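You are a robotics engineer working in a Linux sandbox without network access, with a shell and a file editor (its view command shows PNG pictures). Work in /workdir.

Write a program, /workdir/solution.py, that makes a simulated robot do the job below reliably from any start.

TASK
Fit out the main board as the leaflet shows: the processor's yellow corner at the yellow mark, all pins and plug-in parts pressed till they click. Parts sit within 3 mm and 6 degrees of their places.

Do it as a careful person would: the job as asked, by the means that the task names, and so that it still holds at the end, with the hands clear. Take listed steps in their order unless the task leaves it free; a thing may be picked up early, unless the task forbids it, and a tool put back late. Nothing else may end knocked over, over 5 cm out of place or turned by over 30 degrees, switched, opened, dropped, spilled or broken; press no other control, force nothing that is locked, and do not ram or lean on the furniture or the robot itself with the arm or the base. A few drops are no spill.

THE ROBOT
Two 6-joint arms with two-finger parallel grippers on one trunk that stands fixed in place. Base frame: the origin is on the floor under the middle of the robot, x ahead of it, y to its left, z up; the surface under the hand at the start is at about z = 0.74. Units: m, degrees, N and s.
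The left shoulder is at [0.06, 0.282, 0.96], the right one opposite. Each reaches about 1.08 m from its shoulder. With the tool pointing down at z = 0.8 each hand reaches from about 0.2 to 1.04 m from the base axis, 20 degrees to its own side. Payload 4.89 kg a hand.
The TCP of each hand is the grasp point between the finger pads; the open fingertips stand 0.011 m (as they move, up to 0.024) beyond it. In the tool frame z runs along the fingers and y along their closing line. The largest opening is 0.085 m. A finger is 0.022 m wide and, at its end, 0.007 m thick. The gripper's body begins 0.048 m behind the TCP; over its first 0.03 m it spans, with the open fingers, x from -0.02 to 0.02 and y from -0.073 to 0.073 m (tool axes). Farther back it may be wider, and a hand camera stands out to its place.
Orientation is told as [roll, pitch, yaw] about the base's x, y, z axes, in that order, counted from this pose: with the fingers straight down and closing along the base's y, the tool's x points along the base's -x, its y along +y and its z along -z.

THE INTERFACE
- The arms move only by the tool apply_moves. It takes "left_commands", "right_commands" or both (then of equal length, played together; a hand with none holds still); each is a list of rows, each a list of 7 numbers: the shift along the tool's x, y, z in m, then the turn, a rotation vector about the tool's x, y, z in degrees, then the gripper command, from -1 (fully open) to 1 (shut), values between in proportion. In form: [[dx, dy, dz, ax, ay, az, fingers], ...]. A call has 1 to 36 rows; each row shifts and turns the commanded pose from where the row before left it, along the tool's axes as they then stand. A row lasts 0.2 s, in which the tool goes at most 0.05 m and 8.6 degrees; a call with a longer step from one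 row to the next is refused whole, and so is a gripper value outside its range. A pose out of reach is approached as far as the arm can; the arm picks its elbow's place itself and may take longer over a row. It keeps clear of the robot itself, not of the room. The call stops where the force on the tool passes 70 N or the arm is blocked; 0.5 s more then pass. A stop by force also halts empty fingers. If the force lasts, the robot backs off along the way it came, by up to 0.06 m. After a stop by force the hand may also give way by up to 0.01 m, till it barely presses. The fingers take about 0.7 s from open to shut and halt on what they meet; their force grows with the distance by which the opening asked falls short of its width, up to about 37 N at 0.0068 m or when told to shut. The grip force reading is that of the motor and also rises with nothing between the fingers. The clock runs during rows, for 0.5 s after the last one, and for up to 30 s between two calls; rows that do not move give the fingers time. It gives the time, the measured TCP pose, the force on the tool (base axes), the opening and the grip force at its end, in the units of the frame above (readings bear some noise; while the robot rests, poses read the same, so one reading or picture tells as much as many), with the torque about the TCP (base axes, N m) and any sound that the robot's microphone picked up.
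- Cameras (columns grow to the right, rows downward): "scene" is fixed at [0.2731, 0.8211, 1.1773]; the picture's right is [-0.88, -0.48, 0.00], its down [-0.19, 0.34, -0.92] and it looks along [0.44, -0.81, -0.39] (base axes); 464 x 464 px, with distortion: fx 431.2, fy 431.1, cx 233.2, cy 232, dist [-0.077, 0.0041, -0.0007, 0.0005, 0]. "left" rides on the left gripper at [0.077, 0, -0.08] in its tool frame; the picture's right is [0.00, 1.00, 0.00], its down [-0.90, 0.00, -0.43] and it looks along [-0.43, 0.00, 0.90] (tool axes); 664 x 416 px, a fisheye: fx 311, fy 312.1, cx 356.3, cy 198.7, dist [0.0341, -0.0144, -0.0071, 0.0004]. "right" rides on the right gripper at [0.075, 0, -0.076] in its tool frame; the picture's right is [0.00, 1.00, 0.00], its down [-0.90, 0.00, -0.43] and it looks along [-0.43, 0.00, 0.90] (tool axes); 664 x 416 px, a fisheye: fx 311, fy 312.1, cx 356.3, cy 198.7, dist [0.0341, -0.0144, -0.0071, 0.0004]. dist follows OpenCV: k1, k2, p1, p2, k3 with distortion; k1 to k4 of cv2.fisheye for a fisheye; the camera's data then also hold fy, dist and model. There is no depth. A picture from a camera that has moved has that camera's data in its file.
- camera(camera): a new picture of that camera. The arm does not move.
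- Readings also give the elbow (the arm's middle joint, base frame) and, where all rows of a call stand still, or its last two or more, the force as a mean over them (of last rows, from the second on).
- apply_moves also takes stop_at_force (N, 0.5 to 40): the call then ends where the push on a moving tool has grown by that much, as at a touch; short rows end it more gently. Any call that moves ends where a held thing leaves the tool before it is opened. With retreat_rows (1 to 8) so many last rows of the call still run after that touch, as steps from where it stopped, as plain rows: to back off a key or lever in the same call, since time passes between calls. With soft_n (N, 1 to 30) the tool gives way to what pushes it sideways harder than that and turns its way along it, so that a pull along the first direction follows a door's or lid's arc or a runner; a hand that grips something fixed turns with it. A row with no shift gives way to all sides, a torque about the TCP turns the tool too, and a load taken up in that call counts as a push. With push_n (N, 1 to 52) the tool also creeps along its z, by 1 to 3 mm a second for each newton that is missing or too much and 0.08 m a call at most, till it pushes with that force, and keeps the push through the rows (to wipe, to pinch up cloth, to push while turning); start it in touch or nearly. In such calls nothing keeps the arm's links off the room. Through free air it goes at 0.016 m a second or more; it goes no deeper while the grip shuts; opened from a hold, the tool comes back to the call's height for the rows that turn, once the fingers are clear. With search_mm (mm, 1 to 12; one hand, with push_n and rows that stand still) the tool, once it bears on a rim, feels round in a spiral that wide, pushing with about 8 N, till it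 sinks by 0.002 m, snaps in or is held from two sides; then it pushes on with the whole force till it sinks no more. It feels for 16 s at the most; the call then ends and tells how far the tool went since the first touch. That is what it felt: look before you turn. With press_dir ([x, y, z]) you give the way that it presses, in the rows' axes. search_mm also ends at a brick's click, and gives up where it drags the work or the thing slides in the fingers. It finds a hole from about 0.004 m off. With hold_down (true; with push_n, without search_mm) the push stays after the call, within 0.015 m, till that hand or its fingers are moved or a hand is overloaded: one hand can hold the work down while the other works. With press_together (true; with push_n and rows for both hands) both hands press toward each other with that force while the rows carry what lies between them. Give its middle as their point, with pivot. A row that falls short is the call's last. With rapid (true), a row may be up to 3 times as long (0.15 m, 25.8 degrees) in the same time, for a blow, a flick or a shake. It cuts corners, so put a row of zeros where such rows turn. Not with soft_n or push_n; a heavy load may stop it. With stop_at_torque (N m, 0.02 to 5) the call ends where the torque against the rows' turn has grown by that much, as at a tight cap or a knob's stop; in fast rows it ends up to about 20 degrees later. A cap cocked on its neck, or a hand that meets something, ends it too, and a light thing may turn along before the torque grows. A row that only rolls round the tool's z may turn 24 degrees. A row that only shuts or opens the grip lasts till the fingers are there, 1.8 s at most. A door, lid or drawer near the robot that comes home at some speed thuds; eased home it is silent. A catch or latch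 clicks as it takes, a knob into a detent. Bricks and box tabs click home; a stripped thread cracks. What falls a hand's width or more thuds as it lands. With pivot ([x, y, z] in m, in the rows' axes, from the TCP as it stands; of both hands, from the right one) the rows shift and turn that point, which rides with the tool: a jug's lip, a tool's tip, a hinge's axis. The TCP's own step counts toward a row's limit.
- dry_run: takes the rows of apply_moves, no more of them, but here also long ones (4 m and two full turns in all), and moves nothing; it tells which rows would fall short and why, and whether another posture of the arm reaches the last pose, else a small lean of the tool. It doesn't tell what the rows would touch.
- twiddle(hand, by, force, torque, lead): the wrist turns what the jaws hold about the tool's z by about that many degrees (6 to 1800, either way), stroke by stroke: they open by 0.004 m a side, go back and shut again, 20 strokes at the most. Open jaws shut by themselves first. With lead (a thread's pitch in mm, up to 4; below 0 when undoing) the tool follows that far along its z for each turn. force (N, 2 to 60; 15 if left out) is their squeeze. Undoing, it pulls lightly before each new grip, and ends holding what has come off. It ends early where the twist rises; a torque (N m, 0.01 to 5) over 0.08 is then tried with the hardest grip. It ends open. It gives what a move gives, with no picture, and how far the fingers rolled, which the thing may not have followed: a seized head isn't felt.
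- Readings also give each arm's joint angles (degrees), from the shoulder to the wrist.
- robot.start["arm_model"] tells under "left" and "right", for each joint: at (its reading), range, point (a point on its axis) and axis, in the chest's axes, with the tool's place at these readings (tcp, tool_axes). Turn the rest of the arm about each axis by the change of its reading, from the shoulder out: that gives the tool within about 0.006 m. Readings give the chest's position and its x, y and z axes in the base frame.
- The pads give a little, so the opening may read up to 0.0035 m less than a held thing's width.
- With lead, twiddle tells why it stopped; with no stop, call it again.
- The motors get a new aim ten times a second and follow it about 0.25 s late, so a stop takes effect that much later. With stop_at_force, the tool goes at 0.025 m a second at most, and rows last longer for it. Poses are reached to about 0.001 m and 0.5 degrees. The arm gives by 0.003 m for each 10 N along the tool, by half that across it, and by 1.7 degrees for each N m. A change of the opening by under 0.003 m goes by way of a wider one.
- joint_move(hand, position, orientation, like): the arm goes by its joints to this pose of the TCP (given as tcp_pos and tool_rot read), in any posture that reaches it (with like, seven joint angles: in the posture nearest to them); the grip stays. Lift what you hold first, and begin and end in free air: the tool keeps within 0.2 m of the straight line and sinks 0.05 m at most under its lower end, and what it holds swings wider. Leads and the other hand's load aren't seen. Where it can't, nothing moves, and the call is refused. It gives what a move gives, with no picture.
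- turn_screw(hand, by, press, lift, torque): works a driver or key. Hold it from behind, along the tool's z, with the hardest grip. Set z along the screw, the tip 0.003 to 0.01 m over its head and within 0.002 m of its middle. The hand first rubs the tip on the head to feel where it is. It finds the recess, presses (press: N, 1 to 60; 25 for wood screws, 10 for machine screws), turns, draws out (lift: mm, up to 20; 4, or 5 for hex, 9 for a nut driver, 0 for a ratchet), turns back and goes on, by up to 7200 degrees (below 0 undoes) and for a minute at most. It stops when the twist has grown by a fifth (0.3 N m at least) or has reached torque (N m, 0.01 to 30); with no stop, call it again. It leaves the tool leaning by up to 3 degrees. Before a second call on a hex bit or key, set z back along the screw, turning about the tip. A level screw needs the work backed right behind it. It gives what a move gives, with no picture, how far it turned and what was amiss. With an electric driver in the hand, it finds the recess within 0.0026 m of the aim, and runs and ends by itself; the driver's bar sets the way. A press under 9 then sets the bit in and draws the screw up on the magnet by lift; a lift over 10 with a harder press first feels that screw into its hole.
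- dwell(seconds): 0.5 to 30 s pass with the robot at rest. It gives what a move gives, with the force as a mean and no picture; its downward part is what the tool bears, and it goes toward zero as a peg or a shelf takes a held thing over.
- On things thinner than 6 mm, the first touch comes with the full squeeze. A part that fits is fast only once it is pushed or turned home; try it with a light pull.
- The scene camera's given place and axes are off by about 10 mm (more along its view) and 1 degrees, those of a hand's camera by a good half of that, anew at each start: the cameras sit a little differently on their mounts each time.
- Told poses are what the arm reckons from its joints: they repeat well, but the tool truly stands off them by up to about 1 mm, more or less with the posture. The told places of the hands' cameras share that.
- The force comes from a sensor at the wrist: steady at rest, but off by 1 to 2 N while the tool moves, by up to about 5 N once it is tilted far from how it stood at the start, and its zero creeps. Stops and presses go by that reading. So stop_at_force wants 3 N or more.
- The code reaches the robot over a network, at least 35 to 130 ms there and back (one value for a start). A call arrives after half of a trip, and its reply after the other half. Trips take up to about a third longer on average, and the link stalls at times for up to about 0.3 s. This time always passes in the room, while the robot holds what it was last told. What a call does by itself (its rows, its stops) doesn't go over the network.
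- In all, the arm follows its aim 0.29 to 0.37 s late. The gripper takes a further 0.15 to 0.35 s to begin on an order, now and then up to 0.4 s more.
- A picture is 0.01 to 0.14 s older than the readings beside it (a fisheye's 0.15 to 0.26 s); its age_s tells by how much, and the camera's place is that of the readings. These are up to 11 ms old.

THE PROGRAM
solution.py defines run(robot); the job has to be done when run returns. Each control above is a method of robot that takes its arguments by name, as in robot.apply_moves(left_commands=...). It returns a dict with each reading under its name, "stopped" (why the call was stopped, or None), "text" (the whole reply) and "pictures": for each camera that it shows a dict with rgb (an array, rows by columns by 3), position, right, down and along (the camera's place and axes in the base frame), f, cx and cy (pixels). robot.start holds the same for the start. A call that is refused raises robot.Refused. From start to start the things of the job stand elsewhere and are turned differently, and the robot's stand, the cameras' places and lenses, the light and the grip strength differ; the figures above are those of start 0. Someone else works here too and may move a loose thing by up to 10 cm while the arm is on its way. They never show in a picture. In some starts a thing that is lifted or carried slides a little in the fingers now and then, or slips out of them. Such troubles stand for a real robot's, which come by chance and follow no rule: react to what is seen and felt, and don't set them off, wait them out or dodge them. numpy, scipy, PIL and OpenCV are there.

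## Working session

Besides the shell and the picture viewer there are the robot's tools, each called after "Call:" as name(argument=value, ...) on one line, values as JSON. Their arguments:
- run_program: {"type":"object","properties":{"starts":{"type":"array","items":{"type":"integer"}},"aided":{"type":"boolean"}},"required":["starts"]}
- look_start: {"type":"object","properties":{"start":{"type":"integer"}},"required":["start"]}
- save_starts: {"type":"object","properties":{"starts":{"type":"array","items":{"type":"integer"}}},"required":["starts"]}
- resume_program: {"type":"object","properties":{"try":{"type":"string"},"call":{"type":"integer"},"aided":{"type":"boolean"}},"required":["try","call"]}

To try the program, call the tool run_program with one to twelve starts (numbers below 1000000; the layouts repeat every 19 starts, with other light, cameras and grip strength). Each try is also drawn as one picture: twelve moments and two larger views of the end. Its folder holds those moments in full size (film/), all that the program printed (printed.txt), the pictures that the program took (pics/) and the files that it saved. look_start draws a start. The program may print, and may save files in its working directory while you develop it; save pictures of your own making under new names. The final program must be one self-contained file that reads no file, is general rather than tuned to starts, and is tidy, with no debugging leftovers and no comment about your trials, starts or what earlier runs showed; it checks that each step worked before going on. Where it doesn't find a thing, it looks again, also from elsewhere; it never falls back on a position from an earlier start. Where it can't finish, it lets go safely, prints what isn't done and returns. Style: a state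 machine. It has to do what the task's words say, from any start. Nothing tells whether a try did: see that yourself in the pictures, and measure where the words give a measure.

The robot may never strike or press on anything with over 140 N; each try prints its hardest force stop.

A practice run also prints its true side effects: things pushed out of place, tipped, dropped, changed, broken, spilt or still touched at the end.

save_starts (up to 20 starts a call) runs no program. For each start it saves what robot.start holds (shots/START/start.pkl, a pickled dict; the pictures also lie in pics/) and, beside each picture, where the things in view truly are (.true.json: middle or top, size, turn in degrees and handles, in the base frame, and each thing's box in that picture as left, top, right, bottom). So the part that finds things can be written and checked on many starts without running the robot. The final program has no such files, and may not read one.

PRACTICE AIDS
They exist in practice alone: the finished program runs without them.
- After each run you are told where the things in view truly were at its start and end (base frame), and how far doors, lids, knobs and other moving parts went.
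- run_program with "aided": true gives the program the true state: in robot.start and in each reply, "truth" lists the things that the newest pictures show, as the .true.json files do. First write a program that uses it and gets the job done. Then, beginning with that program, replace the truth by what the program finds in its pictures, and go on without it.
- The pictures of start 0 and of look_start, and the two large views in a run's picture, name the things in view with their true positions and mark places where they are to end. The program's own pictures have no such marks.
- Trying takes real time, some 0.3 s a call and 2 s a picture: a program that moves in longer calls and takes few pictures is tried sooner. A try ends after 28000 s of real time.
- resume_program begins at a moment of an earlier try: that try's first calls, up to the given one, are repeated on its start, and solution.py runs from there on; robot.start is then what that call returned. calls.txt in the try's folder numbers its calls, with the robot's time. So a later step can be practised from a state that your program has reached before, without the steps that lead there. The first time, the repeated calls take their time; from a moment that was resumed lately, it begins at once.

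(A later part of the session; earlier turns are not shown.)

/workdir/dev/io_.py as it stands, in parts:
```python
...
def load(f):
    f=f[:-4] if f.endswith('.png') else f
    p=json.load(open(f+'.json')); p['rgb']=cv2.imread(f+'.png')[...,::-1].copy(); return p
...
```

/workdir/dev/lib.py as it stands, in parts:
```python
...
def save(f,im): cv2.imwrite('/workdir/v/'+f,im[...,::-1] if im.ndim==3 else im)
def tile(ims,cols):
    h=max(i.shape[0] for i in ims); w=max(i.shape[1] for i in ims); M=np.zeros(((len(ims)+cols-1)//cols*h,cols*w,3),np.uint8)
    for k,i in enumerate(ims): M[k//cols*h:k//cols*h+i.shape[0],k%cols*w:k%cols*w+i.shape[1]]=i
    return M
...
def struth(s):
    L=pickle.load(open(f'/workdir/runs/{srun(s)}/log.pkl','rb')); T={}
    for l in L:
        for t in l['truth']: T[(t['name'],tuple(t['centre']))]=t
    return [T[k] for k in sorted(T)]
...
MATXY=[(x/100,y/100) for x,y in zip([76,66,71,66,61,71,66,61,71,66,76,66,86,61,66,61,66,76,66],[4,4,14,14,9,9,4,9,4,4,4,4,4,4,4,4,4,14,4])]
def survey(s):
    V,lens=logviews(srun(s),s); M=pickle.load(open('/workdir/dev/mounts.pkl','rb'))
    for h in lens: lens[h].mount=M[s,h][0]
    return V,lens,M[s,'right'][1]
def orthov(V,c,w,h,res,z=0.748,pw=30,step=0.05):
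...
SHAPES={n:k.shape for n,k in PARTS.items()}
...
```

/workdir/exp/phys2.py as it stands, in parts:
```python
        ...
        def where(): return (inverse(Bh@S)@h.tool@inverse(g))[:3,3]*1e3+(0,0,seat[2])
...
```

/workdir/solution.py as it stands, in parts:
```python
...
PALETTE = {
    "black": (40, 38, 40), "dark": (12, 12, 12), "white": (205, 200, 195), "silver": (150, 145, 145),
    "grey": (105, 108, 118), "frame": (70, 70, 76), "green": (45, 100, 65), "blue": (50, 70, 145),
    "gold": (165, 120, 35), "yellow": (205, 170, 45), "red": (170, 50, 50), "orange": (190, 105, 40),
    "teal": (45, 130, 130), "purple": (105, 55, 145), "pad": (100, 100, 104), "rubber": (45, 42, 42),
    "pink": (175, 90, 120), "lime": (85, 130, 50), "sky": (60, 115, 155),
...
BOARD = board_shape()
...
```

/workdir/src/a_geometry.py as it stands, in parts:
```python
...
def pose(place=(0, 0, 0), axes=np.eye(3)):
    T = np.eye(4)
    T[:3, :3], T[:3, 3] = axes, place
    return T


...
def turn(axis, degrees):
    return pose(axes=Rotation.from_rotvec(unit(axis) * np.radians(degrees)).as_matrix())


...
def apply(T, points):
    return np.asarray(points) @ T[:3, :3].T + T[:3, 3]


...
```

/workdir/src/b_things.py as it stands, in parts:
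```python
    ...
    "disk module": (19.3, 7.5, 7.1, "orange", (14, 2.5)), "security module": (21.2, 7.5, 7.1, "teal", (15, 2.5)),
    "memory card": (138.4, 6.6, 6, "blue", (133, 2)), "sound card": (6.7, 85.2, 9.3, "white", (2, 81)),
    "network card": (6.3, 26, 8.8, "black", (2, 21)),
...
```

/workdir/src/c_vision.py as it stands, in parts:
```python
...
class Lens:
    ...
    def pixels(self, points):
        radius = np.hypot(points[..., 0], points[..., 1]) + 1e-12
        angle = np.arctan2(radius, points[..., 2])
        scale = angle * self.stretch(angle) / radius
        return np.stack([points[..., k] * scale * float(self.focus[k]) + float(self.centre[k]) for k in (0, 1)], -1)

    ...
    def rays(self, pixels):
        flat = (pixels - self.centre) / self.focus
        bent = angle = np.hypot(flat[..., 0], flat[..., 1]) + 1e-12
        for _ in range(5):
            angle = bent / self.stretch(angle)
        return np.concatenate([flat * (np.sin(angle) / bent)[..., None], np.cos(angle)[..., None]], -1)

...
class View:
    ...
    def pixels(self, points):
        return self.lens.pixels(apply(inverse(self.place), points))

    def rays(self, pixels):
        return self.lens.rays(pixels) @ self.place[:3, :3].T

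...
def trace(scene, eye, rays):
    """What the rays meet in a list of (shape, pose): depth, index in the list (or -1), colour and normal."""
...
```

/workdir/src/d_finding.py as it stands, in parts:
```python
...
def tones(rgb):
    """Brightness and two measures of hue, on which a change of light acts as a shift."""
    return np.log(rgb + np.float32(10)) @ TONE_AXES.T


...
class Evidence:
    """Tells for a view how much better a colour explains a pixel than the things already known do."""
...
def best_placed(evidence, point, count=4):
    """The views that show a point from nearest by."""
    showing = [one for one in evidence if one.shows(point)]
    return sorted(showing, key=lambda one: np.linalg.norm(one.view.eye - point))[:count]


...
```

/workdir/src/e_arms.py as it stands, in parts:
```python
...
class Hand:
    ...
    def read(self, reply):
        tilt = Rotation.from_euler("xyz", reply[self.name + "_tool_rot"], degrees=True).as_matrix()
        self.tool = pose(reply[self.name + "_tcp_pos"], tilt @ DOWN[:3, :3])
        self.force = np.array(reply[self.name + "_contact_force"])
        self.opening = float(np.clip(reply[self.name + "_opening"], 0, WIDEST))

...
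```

```bash
cd /workdir && cat dev/lib.py dev/detect.py dev/par.sh dev/build.py dev/edit.py; cat exp/survey.py
```

```text
import glob,os,pickle,sys,json,time
os.environ.setdefault('OPENBLAS_NUM_THREADS','1')
for _f in sorted(glob.glob('/workdir/src/[a-y]_*.py')): exec(compile(open(_f).read(),_f,'exec'))
np.set_printoptions(precision=2,suppress=True,linewidth=170)
def told_place(p): return frame(p['position'],p['along'],p['down'])
def toolpose(st,h): return pose(st[h+'_tcp_pos'],Rotation.from_euler('xyz',st[h+'_tool_rot'],degrees=True).as_matrix()@DOWN[:3,:3])
def mklens(start,h):
    if isinstance(start,int): start=pickle.load(open(f'/workdir/shots/{start}/start.pkl','rb'))
    return Lens(start['pictures'][h],toolpose(start,h))
def save(f,im): cv2.imwrite('/workdir/v/'+f,im[...,::-1] if im.ndim==3 else im)
def tile(ims,cols):
    h=max(i.shape[0] for i in ims); w=max(i.shape[1] for i in ims); M=np.zeros(((len(ims)+cols-1)//cols*h,cols*w,3),np.uint8)
    for k,i in enumerate(ims): M[k//cols*h:k//cols*h+i.shape[0],k%cols*w:k%cols*w+i.shape[1]]=i
    return M
def draw(view,items,centre=None,half=None,size=480,gam=0.7,around=(),box=None,text=''):
    if box is None:
        c=view.pixels(np.array(centre)); r=half/np.linalg.norm(centre-view.eye)*view.lens.focus[0]; box=(c[0]-r,c[1]-r,c[0]+r,c[1]+r)
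    s=size/(box[2]-box[0]); H=int((box[3]-box[1])*s)
    im=cv2.warpAffine(view.rgb,np.array([[s,0,-s*box[0]],[0,s,-s*box[1]]]),(size,H),flags=cv2.INTER_CUBIC)
    im=(255*(im/255.)**gam).astype(np.uint8)
    for shape,T in items:
        ar=[a for a in list(around)+view.hands if a[0] is not shape]
        e=Edges(view,shape,T,ar,2); m=e.pull(T,0.9)[3]
        for p,a,w,k in zip(e.pixels,e.across,e.weight,m):
            t=np.array([a[1],-a[0]])*min(0.8,4/s); q=[tuple(np.round(((p+d)-box[:2])*s*16).astype(int)) for d in (-t,t)]
            cv2.line(im,q[0],q[1],(0,255,0) if k>0.4 else (255,0,255),1,cv2.LINE_AA,4)
    cv2.putText(im,text,(3,14),0,0.5,(255,255,0),1)
    return im
def show6(T): return np.r_[T[:3,3]*1e3,np.degrees(rotation_vector(T))]
def logviews(run,start):
    L=pickle.load(open(f'/workdir/runs/{run}/log.pkl','rb')); lens={h:mklens(start,h) for h in('left','right')}; V=[]
    for r in L:
        (h,p),=r['pictures'].items(); v=View(p['rgb'],lens[h],r['st'].get('read',told_place(p)@inverse(lens[h].told)),r['st'][h+'_opening']); v.hand=h; v.st=r['st']; V.append(v)
    return V,lens
def baviews(run,start):
    sys.path.insert(0,'/workdir/dev'); import base
    fs,cc,_=pickle.load(open(f'/workdir/runs/{run}/ba.pkl','rb')); lens={h:mklens(start,h) for h in('left','right')}; V=[]
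    for f,c in zip(fs,cc):
        if '000_' in f: continue
        h='left' if 'left' in f else 'right'; p=json.load(open('/workdir/'+f[:-4]+'.json')); p['rgb']=c.rgb
        v=View(p['rgb'],lens[h],pose(c.p,c.R)@inverse(lens[h].mount),0.0853); v.hand=h; v.name=f[-13:]; V.append(v)
    return V,lens
def facefit(shape,obs,reach=3,only=None,prior=1.5,quiet=False):
    """obs: list of (view,T,around). prints face positions of each solid."""
    data={}
    for v,T,around in obs:
        e=Edges(v,shape,T,[a for a in list(around)+v.hands if a[0] is not shape],reach)
        pts,slope,_,_=e.pull(T,1); slope=slope@T[:3,:3]
        done=np.zeros(len(pts),bool)
        for k,s in list(enumerate(shape.solids))[::-1]:
            if not s.sharp: continue
            q=apply(inverse(s.place),e.points); g=slope@s.place[:3,:3]; tol=2e-5
            inz=(q[:,2]>s.span[0]-tol)&(q[:,2]<s.span[1]+tol)
            cols=[(np.abs(q[:,2]-z)<tol)*g[:,2] for z in s.span]
            if s.radius:
                d=q[:,:2]-s.outline.mean(0); on=inz&(np.abs(np.linalg.norm(d,axis=1)-s.radius)<tol)
                cols+=[g[:,0],g[:,1],np.sum(unit(d)*g[:,:2],1)/2]
            else:
                st,run,out=s.sides(); D=q[:,:2]@out[:,:2].T-np.sum(out[:,:2]*st,1); on=inz&(np.abs(D.max(1))<tol)
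                cols+=[(np.abs(D[:,j])<tol)*(g@out[j]) for j in range(len(out))]
            on&=~done; done|=on
            if on.any(): data.setdefault(k,[]).append((np.array(cols).T[on]*MM,e.steps[on],e.trust[on],e.weight[on]))
    res={}
    for k in sorted(data):
        if only is not None and k not in only: continue
        s=shape.solids[k]; J,S,Tr,W=[np.concatenate(c) for c in zip(*data[k])]; x=np.zeros(J.shape[1])
        for sp in list(np.geomspace(reach/2,0.5,8))+[0.5]*3:
            miss=S-(J@x)[:,None]; m=Tr*np.exp(-.5*(miss/sp)**2); r=(miss*m**2).sum(1)/((m**2).sum(1)+1e-12); w=W*m.max(1)/(m.max(1)+.3)/sp**2*0.1
            A=J.T@(J*w[:,None])+np.eye(len(x))/prior**2; x+=np.linalg.solve(A,J.T@(w*r)-x/prior**2)
        sd=np.sqrt(np.diag(np.linalg.inv(A))); f=lambda a,d:('%.2f'%a if d<0.12 else '%.1f?'%a if d<0.5 else '(%.1f)'%a)
        o=s.place[:3,3]*1e3; ax=s.place[:3,:3]; nm=lambda n:'xyz'[np.abs(n).argmax()]
        def val(n,off): # n: world dir, off: along n
            sg=np.sign(n[np.abs(n).argmax()]); return sg*(off+n@o)
        txt=nm(ax[:,2])+'[%s %s]'%tuple(f(val(ax[:,2],s.span[i]*1e3+x[i]),sd[i]) for i in (0,1))
        if s.radius:
            c=s.outline.mean(0)*1e3; txt+=' c %s %s d %s'%(f(val(ax[:,0],c[0]+x[2]),sd[2]),f(val(ax[:,1],c[1]+x[3]),sd[3]),f(2e3*s.radius+x[4],sd[4]))
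        else:
            st,run,out=s.sides(); vs=[]
            for j in range(len(out)):
                n=ax@out[j]; vs.append((nm(n) if np.abs(n).max()>.999 else '/',val(n,out[j,:2]@st[j]*1e3+x[2+j]) if np.abs(n).max()>.999 else x[2+j],sd[2+j]))
            for a in 'xyz/':
                u=sorted((b,c) for n,b,c in vs if n==a)
                if u: txt+=' %s[%s]'%(a,' '.join(f(*t) for t in u))+('c%.2f w%.2f'%((u[0][0]+u[1][0])/2,u[1][0]-u[0][0]) if len(u)==2 and a!='/' else '')
        if not quiet: print(k,s.colour,txt,'m%.2f'%np.average(m.max(1),weights=W))
        res[k]=x
    return res
sys.path.insert(0,'/workdir/dev')
def srun(s): return ('007' if s<10 else '008')+f'_start{s}'
def struth(s):
    L=pickle.load(open(f'/workdir/runs/{srun(s)}/log.pkl','rb')); T={}
    for l in L:
        for t in l['truth']: T[(t['name'],tuple(t['centre']))]=t
    return [T[k] for k in sorted(T)]
def boardpose(tr):
    t=[t for t in tr if t['name']=='main board'][0]; return pose((*t['centre'][:2],BOARD_Z),turn(Z,t['yaw'])[:3,:3])
def mounterr(l): return show6(inverse(l.told)@l.mount)
MATXY=[(x/100,y/100) for x,y in zip([76,66,71,66,61,71,66,61,71,66,76,66,86,61,66,61,66,76,66],[4,4,14,14,9,9,4,9,4,4,4,4,4,4,4,4,4,14,4])]
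def survey(s):
    V,lens=logviews(srun(s),s); M=pickle.load(open('/workdir/dev/mounts.pkl','rb'))
    for h in lens: lens[h].mount=M[s,h][0]
    return V,lens,M[s,'right'][1]
def orthov(V,c,w,h,res,z=0.748,pw=30,step=0.05):
    u,v=np.meshgrid((np.arange(int(w/res))+.5)*res-w/2,h/2-(np.arange(int(h/res))+.5)*res)
    P=np.dstack([c[0]+v,c[1]-u,0*u+z]); acc=np.zeros(P.shape); W=np.zeros(P.shape[:2])
    for vw in V:
        px=vw.pixels(P); m=vw.lens.shows(px)&~((px[...,1]>245)&(np.abs(px[...,0]-vw.lens.centre[0])>75))&(px[...,1]<370)
        d=unit(vw.eye-P)[...,2]; wt=m*d**pw; acc+=cv2.remap(vw.rgb,px.astype(np.float32),None,cv2.INTER_CUBIC)*wt[...,None]; W+=wt
    im=(255*(acc/(W[...,None]+1e-40)/255.)**0.75).astype(np.uint8)
    if step:
        ov=im.copy(); H,Wd=im.shape[:2]
        for k in range(-40,60):
            x=int(round(Wd/2-(k*step-c[1])/res-.5)); y=int(round(H/2-(k*step-c[0])/res-.5))
            if 0<=x<Wd: cv2.line(ov,(x,0),(x,H),(255,255,0),1); cv2.putText(im,'%d'%round(k*step*1e3),(x+2,12),0,0.4,(255,0,0),1)
            if 0<=y<H: cv2.line(ov,(0,y),(Wd,y),(255,255,0),1); cv2.putText(im,'%d'%round(k*step*1e3),(2,y-2),0,0.4,(255,0,0),1)
        im=cv2.addWeighted(im,0.85,ov,0.15,0)
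    return im
def shown(s,run='009'):
    V,lens=logviews(f'{run}_start{s}',s); M=pickle.load(open('/workdir/dev/mounts.pkl','rb'))
    for h in lens: lens[h].mount=M[s,h][0]
    for v in V:
        v.tag=v.st['tag']; v.others=[(hand_shape(round(v.st['other'][1],4)),v.st['other'][0])]
    return V
def rectv(v,T,xr,yr,res,step=10,gam=0.7,text=''):
    """plane z=0 of T; x right, y up; ranges mm"""
    xs=np.arange(xr[0],xr[1],res)+res/2; ys=np.arange(yr[1],yr[0],-res)-res/2
    u,w=np.meshgrid(xs,ys); P=apply(T,np.dstack([u,w,0*u])*MM)
    vs=v if isinstance(v,list) else [v]
    im=np.mean([cv2.remap(q.rgb,q.pixels(P).astype(np.float32),None,cv2.INTER_CUBIC) for q in vs],0)
    im=(255*(im/255.)**gam).astype(np.uint8); ov=im.copy(); H,W=im.shape[:2]
    if step:
      for k in range(-60,60):
        x=int(round((k*step-xr[0])/res-.5)); y=int(round((yr[1]-k*step)/res-.5))
        if 0<=x<W: cv2.line(ov,(x,0),(x,H),(255,255,0),1); cv2.putText(im,'%d'%(k*step),(x+2,12),0,0.4,(0,255,255),1)
        if 0<=y<H: cv2.line(ov,(0,y),(W,y),(255,255,0),1); cv2.putText(im,'%d'%(k*step),(2,y-2),0,0.4,(0,255,255),1)
    im=cv2.addWeighted(im,0.85,ov,0.15,0); cv2.putText(im,text,(3,H-5),0,0.5,(255,255,0),1)
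    return im
def handfix(v):
    """the other hand's true pose in this view, by its fingers"""
    sh,H=v.others[0]; o=v.others; v.others=[]
    f=Fit(sh,H,[v],(2,2,2,.5,.5,.5),reaches=(5,3,2),centre=H[:3,3]); v.others=[(sh,f.pose)]; return f
def tri(vs,pts,off,half,size):
    """pts: {index:(u,v) within crop}; gives point in the holder's tool frame, mm"""
    A=np.zeros((3,3)); b=np.zeros(3); R=[]
    for i,(u,w) in pts.items():
        v=vs[i]; H=v.others[0][1]; C=apply(H,(0,0,off)); c=v.pixels(C); r=half/np.linalg.norm(C-v.eye)*v.lens.focus[0]
        d=v.rays(c-r+np.array([u%size,w%size])*2*r/size)@H[:3,:3]; e=apply(inverse(H),v.eye); P=np.eye(3)-np.outer(d,d); A+=P; b+=P@e; R.append((P,e))
    p=np.linalg.solve(A,b); return p*1e3, max(np.linalg.norm(P@(p-e)) for P,e in R)*1e3
def showviews(s,name):
    vs=[v for v in shown(s) if v.tag==name+' show']
    for v in vs: handfix(v)
    return vs
SHAPES={n:k.shape for n,k in PARTS.items()}
def truescene(s,V,B):
    tr=struth(s); g=lambda n:[t for t in tr if t['name']==n]
    M=pose((MATXY[s][0]-.003,MATXY[s][1],TABLE_Z))
    a=g('security module')[0]; m=g('memory card')[0]; p=g('processor')[0]
    T1=pose((*a['centre'][:2],0.744))@turn(Z,a['yaw'])@shift(0,52); T2=pose((*p['centre'][:2],0.744))@turn(Z,m['yaw'])@shift(52.3,-67.5)
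    sc=[(ROOM,M),(LEAFLET,M@shift(178)),(BOARD,B),(TRAYS[0],T1),(TRAYS[1],T2)]
    for T,H in ((T1,HOLDERS[0][2:6]),(T2,HOLDERS[1][:3])):
        sc+=[(SHAPES[n],T@shift(*p)@turn(Z,y)) for n,p,y in H]
    return sc
exec(open('/workdir/dev/lib.py').read())
TN={'cooler':'finned cooler'}
for s in map(int,sys.argv[1:]):
    V,lens,B=survey(s); true=truescene(s,V,B); tr=struth(s); t=time.time()
    M=true[0][1]; L=find_leaflet(V[4:8],M); sc=[(ROOM,M),(LEAFLET,L)]; E=[Evidence(v,sc) for v in V[:12]]; out=[]; res={'room':M,'leaflet':L,'parts':[]}
    def add(sh,T):
        sc.append((sh,T))
        for e in E:
            if e.view.lens.shows(e.view.pixels(T[:3,3]),-60) or sh.radius>0.1: e.explain(sc[-1:])
    r=search(Kind('b',BOARD),E,sc,M[:2,3],(0.3,0.4)); add(BOARD,r.pose); res['board']=r.pose; exp={}; res['trays']=[None,None]
    if distance_between(r.pose,B)>0.003: out.append('BOARD BAD')
    for i in (1,0):
        r=search(STOCKED_TRAYS[i],E,sc,M[:2,3],(0.3,0.4)); add(TRAYS[i],r.pose); res['trays'][i]=r.pose
        if distance_between(r.pose,true[3+i][1])>0.003: out.append('TRAY BAD')
        for n,p,y in HOLDERS[i]: exp.setdefault(n,[]).append(r.pose@shift(*p)@turn(Z,y))
    ims=[]
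    for n,k in PARTS.items():
        for j in range([a for a,_ in STEPS].count(n)):
            ex=[T for T in exp.get(n,[]) if all(distance_between(T,P)>0.005 for sh,P in sc if sh is k.shape)]
            r=search(k,E,sc,M[:2,3]-(0.06,0),(0.32,0.52),ex)
            if r is None: out.append(n+' NONE'); continue
            c=apply(r.pose,k.shape.middle); T=[x for x in tr if x['name']==TN.get(n,n)]; flag=''
            if T:
                x=min(T,key=lambda x:np.linalg.norm(c-x['centre'])); d=np.linalg.norm(c-x['centre'])*1e3; dt=abs(np.degrees(np.arccos(r.pose[2,2]))-x['tilt'])
                if d>2.5 or dt>6: flag=' d%.0f t%.0f'%(d,dt)
            if flag or r.merit<0.42: out.append('%s %.2f/%.2f%s'%(n,r.score,r.merit,flag))
            ims.append(draw(best_placed(E,c)[0].view,[(k.shape,r.pose)],c,max(k.shape.radius*1.2,0.025),size=110,text='%.2f'%r.merit,around=sc))
            add(k.shape,r.pose); res['parts'].append((n,r.pose,r.merit))
    save(f'd{s}.png',np.hstack([cv2.resize(i,(110,110)) for i in ims]+[np.zeros((110,110,3),np.uint8)]*(18-len(ims)))); pickle.dump(res,open(f'/workdir/dev/layout{s}.pkl','wb'))
    print(s,'%.0fs'%(time.time()-t),'; '.join(out),flush=True)
#!/bin/bash
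python3 $1 0 1 2 3 4 5 6 7 8 9 > /tmp/o1 2>&1 & python3 $1 10 11 12 13 14 15 16 17 18 > /tmp/o2 2>&1; wait; cat /tmp/o1 /tmp/o2
import glob,sys
# python3 dev/build.py            -> final program from src/
# python3 dev/build.py exp/x.py   -> src (without z_) + experiment
fs=sorted(glob.glob('/workdir/src/[a-z]_*.py'))
if len(sys.argv)>1: fs=fs+sys.argv[1:]
open('/workdir/solution.py','w').write(''.join(open(f).read() for f in fs))
compile(open('/workdir/solution.py').read(),'solution.py','exec'); print(len(open('/workdir/solution.py').readlines()),'lines')
def edit(f,*pairs):
    s=open('/workdir/'+f).read()
    for a,b in zip(pairs[::2],pairs[1::2]):
        assert s.count(a)==1,(f,s.count(a),a)
        s=s.replace(a,b)
    open('/workdir/'+f,'w').write(s)

import os,pickle,time
def camera_pose(hand, eye, pitch, yaw=0.0):
    R = turn(Z, yaw) @ turn(Y, pitch) @ DOWN
    return pose(np.array(eye) - apply(R, hand.lens.mount[:3, 3]), R[:3, :3])
def run(robot):
    s=int(os.getcwd().split('start')[-1])%19; t0=time.time()
    mx=[76,66,71,66,61,71,66,61,71,66,76,66,86,61,66,61,66,76,66][s]/100; my=[4,4,14,14,9,9,4,9,4,4,4,4,4,4,4,4,4,14,4][s]/100
    rig=Rig(robot); log=[]; truth={}
    def shot(h):
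        r=robot.camera(camera=h.name); log.append({'pictures':r['pictures'],'st':{h.name+'_opening':h.opening},'truth':r.get('truth')})
    for col,rows in ((0,(-0.24,-0.07,0.10)),(1,(0.10,-0.07,-0.24))):
        for x in rows:
            st=rig.play({rig.left:[camera_pose(rig.left,(mx+x,my+0.27-0.18*col,1.01),15)],rig.right:[camera_pose(rig.right,(mx+x,my-0.09-0.18*col,1.01),15)]},rest=2)
            if st: print(st)
            shot(rig.left); shot(rig.right)
    b=[t for l in log for t in l['truth'] if t['name']=='main board'][0]['centre']
    for h in rig.hands:
        o=rig.other(h); rig.play({o:[pose((0.45,0.45*o.side,1.0),DOWN[:3,:3])]})
        for yaw,op in ((-70,0.085),(20,0.05),(110,0.02)):
            yaw*=-h.side; h.asked=op
            st=rig.play({h:[camera_pose(h,np.r_[b[:2],0.93]-0.05*apply(turn(Z,yaw),X),5,yaw)]},rest=2)
            if st: print(st)
            shot(h)
        h.asked=0.085
    pickle.dump(log,open('log.pkl','wb')); print('real',time.time()-t0)
```

```bash
cd /workdir && cat exp/phys2.py; ls runs | head -60; ls v | wc -l
```

```text
import os,pickle,time
def run(robot):
    s=int(os.getcwd().split('start')[-1])%19; t0=time.time()
    M=pickle.load(open('/workdir/dev/mounts.pkl','rb')); B=M[s,'right'][1]
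    rig=Rig(robot); log=[]; L,R=rig.left,rig.right; np.set_printoptions(precision=1,suppress=True)
    out=open('out.txt','w')
    def P(*a): print(*a,file=out,flush=True)
    for h in rig.hands: h.lens.mount=M[s,h.name][0]
    def shot(h,tag):
        r=robot.camera(camera=h.name); o=rig.other(h)
        log.append({'pictures':r['pictures'],'st':{h.name+'_opening':h.opening,'tag':tag,'other':(o.tool,o.opening),'read':h.tool},'truth':r.get('truth')})
        return View(r['pictures'][h.name]['rgb'],h.lens,h.tool,round(h.opening,4))
    def park(h): return pose((0.45,0.4*h.side,1.0),DOWN[:3,:3])
    def at(x,y,z,yaw): return pose((x,y,z))@turn(Z,yaw)
    def err(h,T): return np.r_[(h.tool[:3,3]-T[:3,3])*1e3,np.degrees(rotation_vector(h.tool@inverse(T)))]
    def heard():
        t=re.findall(r'heard: [a-z, ]*',rig.heard); rig.heard=''; return t
    def grasp(z,w,yaw=0,x=0,y=0): return shift(x,y,z)@shift(z=finger_reach(w*MM)/MM)@turn(Z,yaw)@DOWN
    J={1:[('processor',R,at(.703,-.132,.757,0),grasp(-1.5,37.5),52,(35,20,5,0),8),
          ('cooler',R,None,grasp(18,50),70,(35,20,9.7,0),15),
          ('push pin',R,at(.618,-.126,.745,0),grasp(29,13),30,(-2.5,-17.5,0.7,0),13.5),
          ('square heat sink',L,at(.759,.012,.74,-30),grasp(8,28),46,(-57,-17,1.5,0),4.6),
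          ('coin cell',L,at(.541,.216,.746,-90),grasp(12,3),20,(-99,-20,0.6,0),10.3),
          ('disk module',L,at(.586,.316,.746,-90),grasp(24,6),24,(-97,-79,0.6,0),7.1),
          ('boot stick',L,at(.587,.216,.746,-90),grasp(24,8),24,(-99,-47,0.6,0),7.6),
          ('security module',L,at(.587,.266,.746,-90),grasp(14,6),24,(-59,-79,0.6,0),7.1),
          ('memory card',R,at(.540,-.182,.746,-90),grasp(14,4),20,(35,-50,0.6,0),6)],
       18:[('narrow heat sink',L,at(.82,.33,.74,3),grasp(8,14,90),34,(100,22,1.5,0),4.6),
          ('switch',L,at(.459,.023,.74,2),grasp(11,14),34,(-61,-52,0.6,0),8.2),
          ('buzzer',L,at(.788,.223,.74,44.1),grasp(11,14),34,(-27,58,0.6,0),8.2),
          ('memory card',R,at(.514,-.187,.746,-89),grasp(14,4),20,(35,-50,0.6,0),6),
          ('network card',L,at(.672,.267,.746,180)@shift(-7,7.5,0),grasp(45,2,90),22,(-64,66,0.6,0),8.8)]}[s]
    for name,h,T,g,op,seat,top in J:
        sh=SHAPES[name]; o=rig.other(h); rig.play({o:[park(o)]})
        if T is None: T=at(.683,-.272,.744,0)
        S=shift(*seat[:3])@turn(Z,seat[3])
        sym={'square heat sink':4,'cooler':4,'push pin':4,'switch':2,'buzzer':2,'narrow heat sink':2,'coin cell':2}.get(name,1)
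        _,g,S=max([(min(h.leeway(T@gg),h.leeway(B@SS@gg),60)-0.1*angle_between(T@gg,B@SS@gg)-0.05*angle_between(T@gg,DOWN),gg,SS) for gg in (g,g@turn(Z,180)) for SS in [S@turn(Z,360/sym*k) for k in range(sym)]],key=lambda r:r[0])
        h.asked=op*MM; rig.play({h:[lifted(T@g,0.12)@shift(y=40)]},rest=2); v1=shot(h,name+' pre')
        rig.play({h:[lifted(T@g,0.04)]},rest=2); v2=shot(h,name+' pre')
        tl=5 if name=='cooler' else 1 if 'card' in name else 0.1
        f=max((Fit(sh,T@turn(a,d),[v1,v2],(2,2,2 if name=='cooler' else .3,tl,tl,3 if name!='buzzer' else 0.1)) for a,d in ([(X,4),(X,-4),(Y,4),(Y,-4)] if name=='cooler' else [(X,0)])),key=lambda f:f.score)
        P('=====',name,'score %.2f'%f.score,(f.pose[:3,3]-T[:3,3])*1e3,'%.1f'%angle_between(f.pose,T)); T=f.pose; G=T@g
        rig.play({h:[lifted(G,0.02)]},rest=1); e0=err(h,lifted(G,0.02))
        st=rig.play({h:[G]},rest=1,stop_at_force=8); P('grasp',st,e0,err(h,G)); g=inverse(T)@h.tool; g=g@shift(y=-g[:3,1]@g[:3,3]*1e3)
        h.asked=0; rig.play({h:[]},rest=7); G=h.tool; f0=h.force.copy()
        rig.play({h:[lifted(G,0.02)]},step=0.005); rig.play({h:[lifted(G,0.09)]})
        K=B@S@g; hov=(top-seat[2]+6)*MM
        rig.play({h:[pose((*K[:2,3],h.tool[2,3]),K[:3,:3]),lifted(K,hov+0.01)]},rest=2); v=shot(h,name+' hover')
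        fb=Fit(BOARD,B,[v],(2,2,.5,.2,.2,.5),around=[(sh,h.tool@inverse(g))])
        fp=Fit(sh,h.tool@inverse(g),[v],(1,1,1,1,1,1),around=[(BOARD,fb.pose)],reaches=(3,2))
        P('hover op %.1f board %.2f'%(h.opening*1e3,fb.score),(apply(fb.pose,S[:3,3])-apply(B,S[:3,3]))*1e3,'part %.2f'%fp.score,(inverse(h.tool)@fp.pose-inverse(g))[:3,3]*1e3,'%.1f'%angle_between(fp.pose,h.tool@inverse(g)))
        Bh=fb.pose; K=Bh@S@g
        def where(): return (inverse(Bh@S)@h.tool@inverse(g))[:3,3]*1e3+(0,0,seat[2])
        def descend(dx,dy):
            lag=h.aim@inverse(h.tool); Ko=lag@Bh@S@shift(dx,dy)@g
            rig.play({h:[lifted(Ko,hov+0.004),lifted(Ko,hov-0.003)]},rest=1,step=0.005); w0=where(); f0=h.force.copy()
            st=rig.play({h:[lifted(Ko,-0.001)]},rest=1,step=0.0012,stop_at_force=4)
            hd=heard(); P(' off',dx,dy,w0,'->',where(),(h.force-f0)@(Bh@S)[:3,:3],(st or '')[:80],hd); return hd
        def special(**k):
            t=rig.robot.apply_moves(**{h.name+'_commands':[[0,0,0,0,0,0,1]]*k.pop('n')},**k); rig.note(t); h.aim=h.tool
            P('   ',k,where(),h.force,t['clock'],t['stopped'],heard(),[l for l in t['text'].split('\n') if not re.match(r'(left|right|chest|clock|truth|heard)',l)])
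        hd=descend(0,0)
        if name not in('processor','cooler'):
            if not hd: special(n=8,push_n=14,soft_n=2)
            rig.play({h:[lifted(h.tool,hov+0.012)]},step=0.003); rig.play({h:[lifted(h.aim,-0.006)]},rest=1); P('  out',heard(),'%.1f'%(h.opening*1e3))
            hd=descend(1.3,-1.3)
            special(n=3,push_n=13,search_mm=3)
        else: special(n=6,push_n=5,soft_n=1)
        shot(h,name+' in')
        h.asked=h.opening+0.008; rig.play({h:[]},rest=5); rig.play({h:[lifted(h.aim,0.04)]},step=0.01,rest=2); v=shot(h,name+' done')
        fb=Fit(BOARD,Bh,[v],(2,2,.5,.2,.2,.5),around=[(sh,Bh@S)]); fp=Fit(sh,fb.pose@S,[v],(.5,.5,2,1,1,1),around=[(BOARD,fb.pose)])
        P('  board moved',(apply(fb.pose,S[:3,3])-apply(Bh,S[:3,3]))*1e3,'after %.2f'%fp.score,(inverse(fb.pose)@fp.pose)[:3,3]*1e3,heard())
        rig.play({h:[lifted(h.tool,0.08)]})
    for h in rig.hands: rig.play({h:[park(h)]})
    pickle.dump(log,open('log.pkl','wb')); print('real',time.time()-t0)
002_start1
003_start0
004_start0
005_start6
005_start9
006_start6
007_start0
007_start1
007_start2
007_start3
007_start4
007_start5
007_start6
007_start7
007_start8
007_start9
008_start10
008_start11
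008_start12
008_start13
008_start14
008_start15
008_start16
008_start17
008_start18
009_start1
009_start18
009_start4
009_start5
010_start1
010_start18
011_start1
012_start1
012_start18
43
```

View /workdir/start0/pics/000_scene.png

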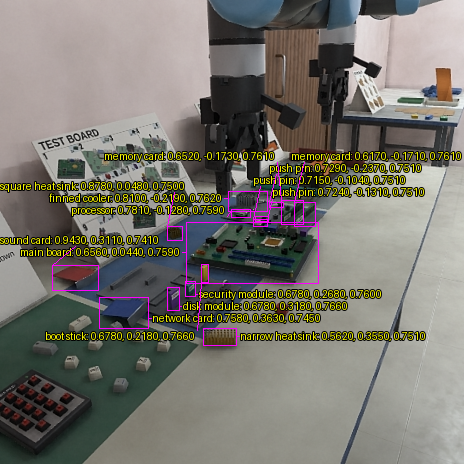

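```bash
cd /workdir && ls v && cat > /tmp/t.py <<'E'
exec(open('/workdir/dev/lib.py').read())
ims=[]
for s in (0,1,5,9):
    V,lens,B=survey(s)
    ims.append(orthov(V[:12],(MATXY[s][0]-0.03,MATXY[s][1]),0.9,0.56,0.001,step=0))
save('t.png',tile(ims,2))
E
python3 /tmp/t.py
```

```text
d0.png
d1.png
d10.png
d11.png
d12.png
d13.png
d2.png
d3.png
d4.png
d5.png
d6.png
d7.png
d8.png
d9.png
l0.png
l1.png
l10.png
l11.png
l12.png
l13.png
l14.png
l15.png
l16.png
l17.png
l18.png
l2.png
l3.png
l4.png
l5.png
l6.png
l7.png
l8.png
l9.png
m.png
m2.png
m3.png
m4.png
mont.py
o.png
o0.png
s0_left.png
s0_right.png
s0_scene.png
```

View /workdir/v/t.png

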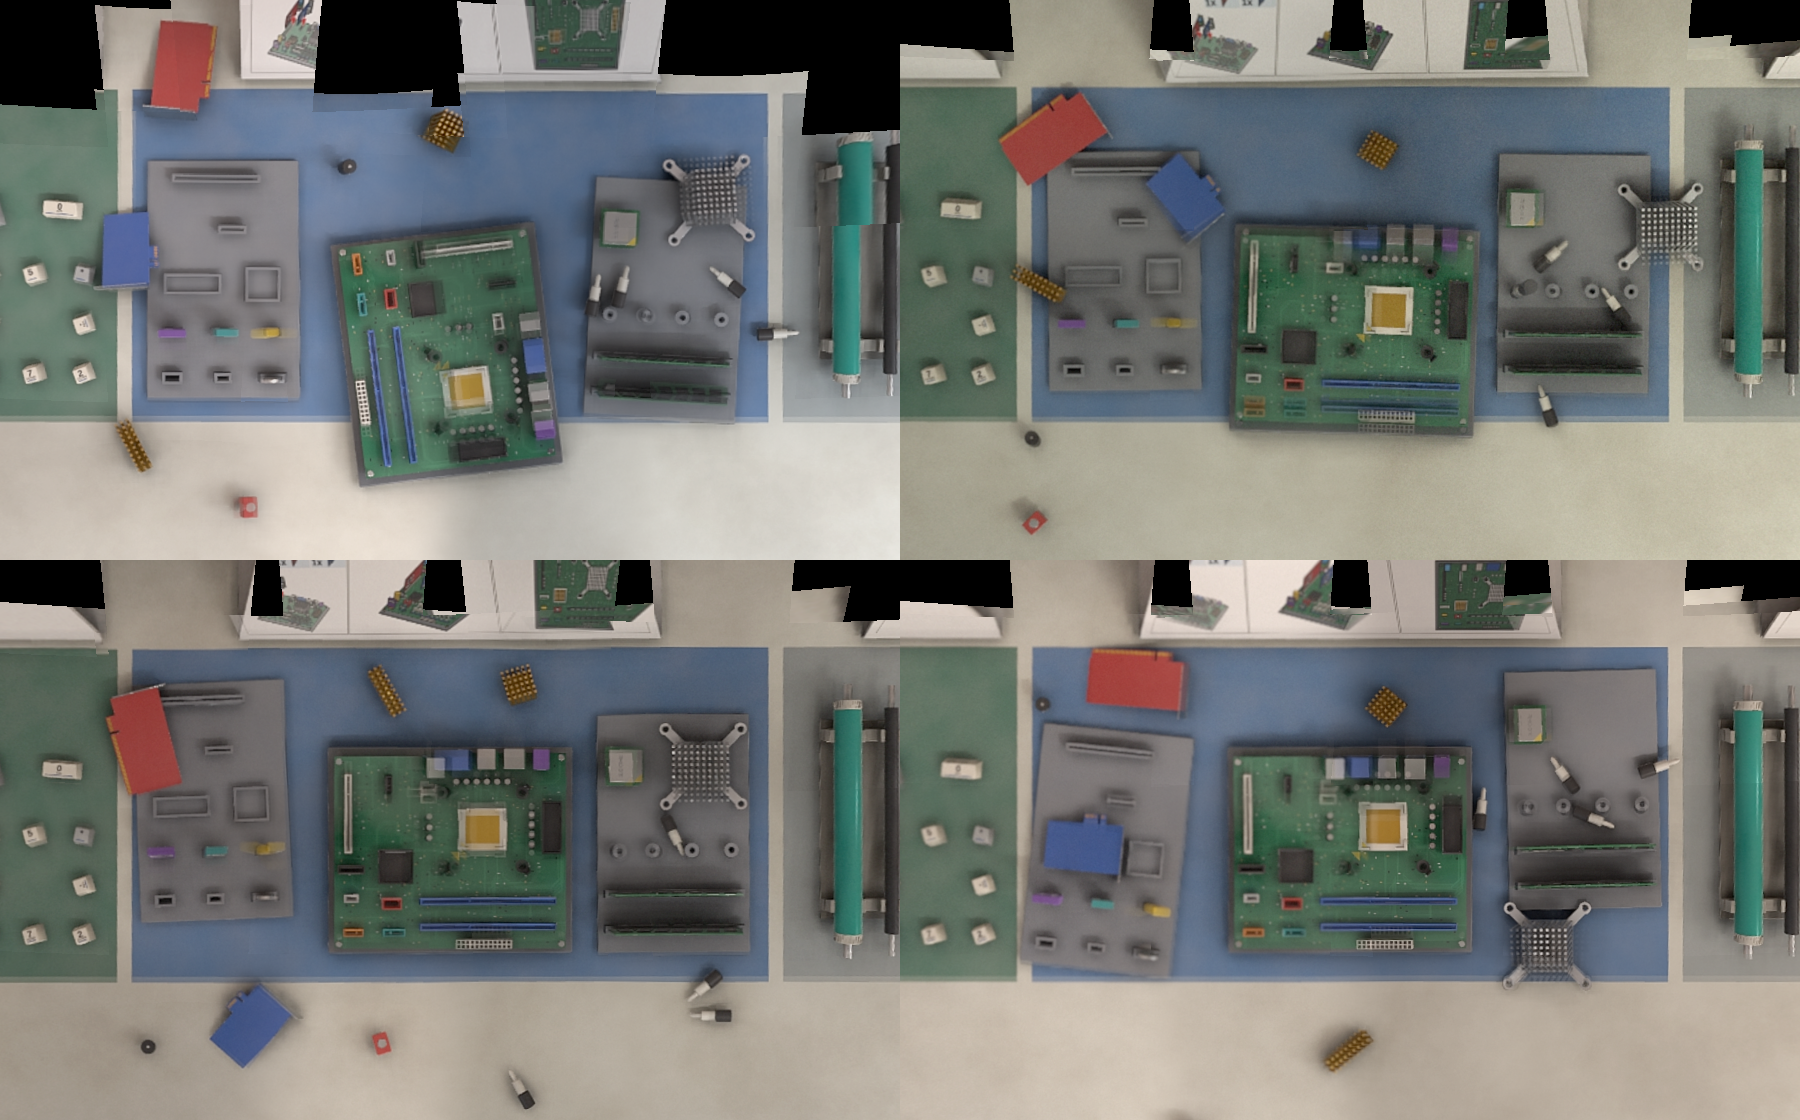

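```bash
cd /workdir && cat > /tmp/t.py <<'E'
exec(open('/workdir/dev/lib.py').read())
for s in range(19):
    tr=struth(s); m=np.array(MATXY[s])
    print(s,m,' '.join('%s(%d,%d,%d t%d)'%(t['name'].replace('start button block','sw').replace('heat sink','hs').replace('push ','').replace('finned ','').replace(' card',''),*((np.array(t['centre'])-(*m,.74))*1e3),t['tilt']) for t in tr if t['name'] in ('start button block','beeper','push pin','finned cooler','narrow heat sink','square heat sink','sound card','network card')))
print(tr[0])
E
python3 /tmp/t.py
```

```text
0 [0.76 0.04] cooler(50,-259,22 t0) narrow hs(-197,315,11 t0) network(-2,323,5 t96) pin(-83,-328,6 t90) pin(-45,-144,11 t90) pin(-36,-171,11 t90) pin(-31,-276,11 t90) sound(182,271,1 t90) square hs(118,8,10 t0)
1 [0.66 0.04] cooler(23,-312,21 t5) narrow hs(-35,309,15 t10) network(52,163,10 t81) pin(-156,-195,7 t91) pin(-56,-264,11 t90) pin(-42,-166,26 t0) pin(-6,-201,11 t90) sound(110,295,2 t90) square hs(98,-28,10 t0)
2 [0.71 0.14] cooler(99,-288,22 t0) narrow hs(-193,120,11 t0) network(-259,218,2 t90) pin(-63,-178,9 t98) pin(-16,-208,11 t90) pin(-2,-235,11 t90) pin(4,-277,11 t90) sound(102,239,5 t81) square hs(-5,229,15 t0)
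3 [0.66 0.14] cooler(107,-284,20 t3) narrow hs(30,207,16 t0) network(142,157,2 t90) pin(-174,-185,11 t90) pin(-81,-232,11 t90) pin(-75,-343,6 t90) pin(-62,-202,11 t90) sound(41,302,9 t90) square hs(-298,327,10 t0)
4 [0.61 0.09] cooler(99,-289,21 t5) narrow hs(120,110,11 t0) network(-146,262,10 t90) pin(-189,-111,6 t90) pin(-27,-245,11 t90) pin(-2,-346,6 t90) pin(17,-222,11 t90) sound(-224,-15,1 t90) square hs(123,284,10 t0)
5 [0.71 0.09] cooler(43,-253,22 t0) narrow hs(119,64,11 t0) network(-213,196,2 t90) pin(-278,-69,6 t90) pin(-205,-260,6 t90) pin(-176,-253,6 t90) pin(-26,-225,11 t90) sound(69,304,6 t90) square hs(123,-68,10 t0)
6 [0.66 0.04] cooler(27,-302,22 t6) narrow hs(-282,173,11 t0) network(-221,-28,2 t90) pin(-195,-152,6 t90) pin(-95,-167,11 t90) pin(-78,-260,11 t90) pin(-43,-293,11 t90) sound(133,194,4 t84) square hs(150,275,10 t0)
7 [0.61 0.09] cooler(59,-278,22 t0) narrow hs(131,184,11 t0) network(110,55,2 t90) pin(-162,-313,9 t97) pin(-73,-135,6 t90) pin(-45,-237,11 t90) pin(-40,-199,11 t90) sound(33,288,10 t90) square hs(-239,-80,10 t0)
8 [0.71 0.04] cooler(97,-286,22 t4) narrow hs(-228,333,11 t0) network(-236,190,2 t90) pin(-212,-206,6 t90) pin(-153,-193,9 t97) pin(-55,-161,11 t90) pin(-16,-218,11 t90) sound(139,-52,1 t90) square hs(165,299,10 t0)
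9 [0.66 0.04] cooler(-137,-197,20 t4) narrow hs(-241,2,11 t0) network(-37,265,9 t90) pin(-10,-244,11 t90) pin(1,-131,6 t90) pin(35,-214,11 t90) pin(43,-309,11 t90) sound(127,212,1 t90) square hs(102,-37,10 t0) sw(-326,158,12 t0)
10 [0.76 0.04] cooler(48,-278,22 t0) narrow hs(-237,273,11 t0) network(-285,170,2 t90) pin(-178,-142,6 t90) pin(-177,-343,6 t90) pin(-168,-207,7 t76) pin(-48,-247,26 t0) sound(92,237,5 t96) square hs(-21,318,13 t14)
11 [0.66 0.04] cooler(-215,-145,17 t0) narrow hs(-248,229,11 t0) network(31,219,11 t90) pin(-311,-247,6 t90) pin(-248,-250,6 t90) pin(-9,-207,26 t0) pin(28,-200,11 t90) sound(121,284,4 t90) square hs(141,121,10 t0)
12 [0.86 0.04] cooler(32,-248,22 t0) narrow hs(88,47,11 t0) network(134,201,2 t90) pin(-56,-317,7 t90) pin(-42,-121,11 t90) pin(-7,-334,6 t90) pin(2,-154,11 t90) sound(80,136,4 t90) square hs(18,-13,10 t0)
13 [0.61 0.04] cooler(-234,-237,17 t0) narrow hs(-181,254,14 t8) network(65,214,6 t91) pin(-17,-263,11 t90) pin(11,-294,11 t90) pin(19,-233,11 t90) pin(114,-335,6 t90) sound(100,29,1 t90) square hs(112,354,10 t0)
14 [0.66 0.04] cooler(0,-267,22 t0) narrow hs(-244,-57,11 t0) network(114,120,2 t90) pin(-251,-263,9 t97) pin(-239,-305,9 t97) pin(-157,-202,26 t0) pin(-130,-204,11 t90) sound(105,298,1 t90) square hs(7,326,10 t0)
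15 [0.61 0.04] cooler(69,-270,22 t0) narrow hs(-266,163,11 t0) network(49,195,11 t90) pin(-199,-202,6 t90) pin(-180,-370,6 t90) pin(-140,-212,9 t96) pin(-55,-197,11 t90) sound(168,237,1 t90) square hs(-236,235,10 t0)
16 [0.66 0.04] cooler(115,-288,20 t3) narrow hs(-169,224,14 t7) network(120,284,4 t90) pin(-46,-328,6 t90) pin(-37,-259,11 t90) pin(-22,-193,11 t90) pin(11,-332,6 t90) sound(112,74,1 t90) square hs(26,302,15 t0)
17 [0.76 0.14] cooler(38,-293,22 t0) narrow hs(-239,-81,11 t0) network(-171,177,5 t97) pin(-191,-297,7 t90) pin(-170,-328,6 t90) pin(-159,-244,7 t91) pin(-36,-269,11 t90) sound(30,240,11 t90) square hs(132,336,10 t0)
18 [0.66 0.04] cooler(88,-263,21 t4) narrow hs(159,290,11 t0) network(12,227,38 t2) pin(-147,-336,6 t90) pin(-77,-216,11 t90) pin(-33,-339,6 t90) pin(-31,-288,11 t90) sound(55,281,9 t90) square hs(-232,99,10 t0)
{'name': 'boot stick', 'centre': [0.578, 0.218, 0.766], 'size': [0.016, 0.008, 0.04], 'yaw': -90.0, 'tilt': 0, 'foot_top_z': [0.746, 0.786]}
```

```bash
cd /workdir && cat > /tmp/t.py <<'E'
exec(open('/workdir/dev/lib.py').read())
D={}
for s in range(14):
    V,lens,B=survey(s); r=pickle.load(open(f'/workdir/dev/layout{s}.pkl','rb')); tr=struth(s)
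    sc=[(ROOM,r['room']),(LEAFLET,r['leaflet']),(BOARD,r['board']),(TRAYS[0],r['trays'][0]),(TRAYS[1],r['trays'][1])]
    E=[Evidence(v,sc) for v in V[:12]]
    parts=[(n,T) for n,T,m in r['parts'] if m>0.42]
    for t in tr:
        if 'sink' in t['name'] and t['tilt']==0 and t['name'] not in [n for n,_ in parts]:
            k=PARTS[t['name']]; parts.append((t['name'],pose(t['centre'])@turn(Z,t['yaw'])@pose(-k.shape.middle))); 
    full=sc+[(SHAPES[n],T) for n,T in parts]
    for n,T in parts:
        for e in best_placed(E,T[:3,3],3):
            c=e.view.pixels(apply(T,SHAPES[n].corners)); lo=np.floor(c.min(0)).astype(int).clip(5); hi=np.minimum(np.ceil(c.max(0)).astype(int),(655,408))
            g=np.dstack(np.meshgrid(np.arange(lo[0],hi[0]),np.arange(lo[1],hi[1]))).astype(float)
            if g.size==0: continue
            d,w,col,nm=trace([(SHAPES[n],T)]+[a for a in full if a[1] is not T]+e.view.hands,e.view.eye,e.view.rays(g).reshape(-1,3))
            rgb=cv2.GaussianBlur(e.view.rgb.astype(np.float32),(0,0),0.7)/e.gain; tn=tones(rgb[lo[1]:hi[1],lo[0]:hi[0]]).reshape(-1,3)
            cm=np.where(w==0,col,99).reshape(g.shape[:2]).astype(np.uint8); inner=(cv2.erode(cm,np.ones((3,3)))==cv2.dilate(cm,np.ones((3,3)))).ravel()
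            for ci in np.unique(col[w==0]):
                m=(w==0)&(col==ci)&inner
                D.setdefault((n,list(PALETTE)[ci]),[]).append(tn[m])
for k in sorted(D):
    a=np.vstack(D[k])
    if len(a)>60: print(k,len(a),'model',tones(np.array(PALETTE[k[1]],float)),'L',np.percentile(a[:,0],[5,50,95]),'a',np.percentile(a[:,1],[5,50,95]),'b',np.percentile(a[:,2],[5,50,95]),np.round(np.exp(np.median(np.linalg.solve(TONE_AXES,a.T).T,0))-10))
E
python3 /tmp/t.py
```

```text
('boot stick', 'yellow') 14063 model [4.62 0.18 1.19] L [4.18 4.59 4.9 ] a [0.13 0.18 0.21] b [0.54 1.03 1.35] [145. 119.  40.]
('buzzer', 'black') 4238 model [3.87 0.   0.  ] L [3.4  3.85 4.03] a [-0.09  0.04  0.09] b [-0.12  0.07  0.13] [39. 37. 35.]
('coin cell', 'silver') 3779 model [4.94 0.04 0.06] L [3.87 4.53 5.19] a [-0.03  0.03  0.07] b [-0.02  0.08  0.13] [87. 84. 81.]
('cooler', 'dark') 745 model [3.22 0.   0.  ] L [3.23 4.03 4.95] a [-0.09  0.01  0.09] b [-0.17  0.04  0.15] [48. 47. 45.]
('cooler', 'silver') 126915 model [4.94 0.04 0.06] L [3.86 4.36 5.01] a [-0.04  0.01  0.07] b [-0.04  0.05  0.11] [70. 69. 66.]
('disk module', 'purple') 15967 model [ 4.52  0.36 -0.39] L [3.97 4.43 4.6 ] a [0.16 0.34 0.42] b [-0.5  -0.37 -0.18] [78. 54. 95.]
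('disk module', 'white') 1033 model [5.19 0.02 0.08] L [4.64 4.82 4.99] a [0.   0.02 0.04] b [-0.01  0.04  0.08] [118. 115. 111.]
('memory card', 'black') 10013 model [3.87 0.   0.  ] L [2.95 3.44 3.79] a [-0.28 -0.05  0.04] b [-0.    0.06  0.14] [21. 23. 20.]
('memory card', 'green') 14232 model [ 4.16 -0.51  0.09] L [3.55 3.98 4.33] a [-0.67 -0.44 -0.12] b [0.02 0.1  0.15] [34. 57. 41.]
('memory card', 'white') 3091 model [5.19 0.02 0.08] L [4.12 4.59 5.01] a [-0.04 -0.01  0.02] b [0.05 0.07 0.1 ] [90. 91. 83.]
('narrow heat sink', 'gold') 31901 model [4.43 0.29 1.11] L [3.55 4.01 4.5 ] a [0.16 0.29 0.41] b [0.42 0.89 1.34] [78. 55. 21.]
('network card', 'blue') 130752 model [ 4.43 -0.25 -0.58] L [4.29 4.4  4.79] a [-0.37 -0.27 -0.2 ] b [-0.73 -0.62 -0.5 ] [ 48.  66. 114.]
('network card', 'gold') 292 model [4.43 0.29 1.11] L [4.51 4.66 5.25] a [0.07 0.16 0.22] b [-0.01  0.15  0.39] [110.  92.  87.]
('network card', 'silver') 6594 model [4.94 0.04 0.06] L [4.07 4.41 4.76] a [-0.17 -0.02  0.01] b [-0.24  0.01  0.12] [71. 74. 72.]
('processor', 'green') 8462 model [ 4.16 -0.51  0.09] L [3.75 4.02 4.32] a [-0.45 -0.31 -0.12] b [0.06 0.14 0.23] [39. 59. 41.]
('processor', 'silver') 41885 model [4.94 0.04 0.06] L [4.69 4.92 5.11] a [0.   0.04 0.1 ] b [0.06 0.09 0.14] [134. 129. 119.]
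('processor', 'yellow') 537 model [4.62 0.18 1.19] L [4.7  4.8  4.94] a [0.11 0.16 0.19] b [0.66 0.9  1.07] [167. 142.  57.]
('push pin', 'black') 24615 model [3.87 0.   0.  ] L [3.42 3.8  4.16] a [-0.01  0.04  0.09] b [0.   0.07 0.13] [37. 35. 33.]
('push pin', 'white') 16249 model [5.19 0.02 0.08] L [4.73 5.1  5.28] a [0.01 0.02 0.05] b [0.08 0.11 0.14] [162. 158. 143.]
('security module', 'teal') 9511 model [ 4.46 -0.64 -0.28] L [3.96 4.48 4.61] a [-0.75 -0.59 -0.3 ] b [-0.34 -0.26 -0.12] [49. 99. 95.]
('security module', 'white') 525 model [5.19 0.02 0.08] L [4.63 4.77 4.92] a [-0.1  -0.04 -0.01] b [0.   0.05 0.07] [107. 113. 105.]
('sound card', 'gold') 2069 model [4.43 0.29 1.11] L [4.33 4.5  4.69] a [0.35 0.46 0.54] b [0.64 0.8  0.88] [138.  83.  42.]
('sound card', 'red') 194342 model [4.31 0.97 0.54] L [4.19 4.3  4.39] a [0.8  0.92 1.02] b [0.47 0.55 0.61] [130.  46.  41.]
('sound card', 'silver') 5268 model [4.94 0.04 0.06] L [3.97 4.19 4.51] a [-0.24 -0.13  0.23] b [-0.32 -0.21  0.19] [47. 56. 66.]
('square heat sink', 'gold') 34735 model [4.43 0.29 1.11] L [3.52 3.92 4.4 ] a [0.17 0.31 0.44] b [0.45 0.92 1.39] [72. 49. 18.]
('switch', 'black') 113 model [3.87 0.   0.  ] L [3.07 3.62 3.86] a [-0.16  0.05  0.27] b [-0.25  0.01  0.14] [30. 27. 26.]
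('switch', 'red') 8479 model [4.31 0.97 0.54] L [3.92 4.31 4.53] a [0.5  0.83 0.98] b [0.3  0.51 0.62] [124.  48.  43.]
('switch', 'silver') 1443 model [4.94 0.04 0.06] L [4.68 4.88 5.13] a [0.02 0.1  0.24] b [0.05 0.12 0.19] [134. 120. 111.]
```

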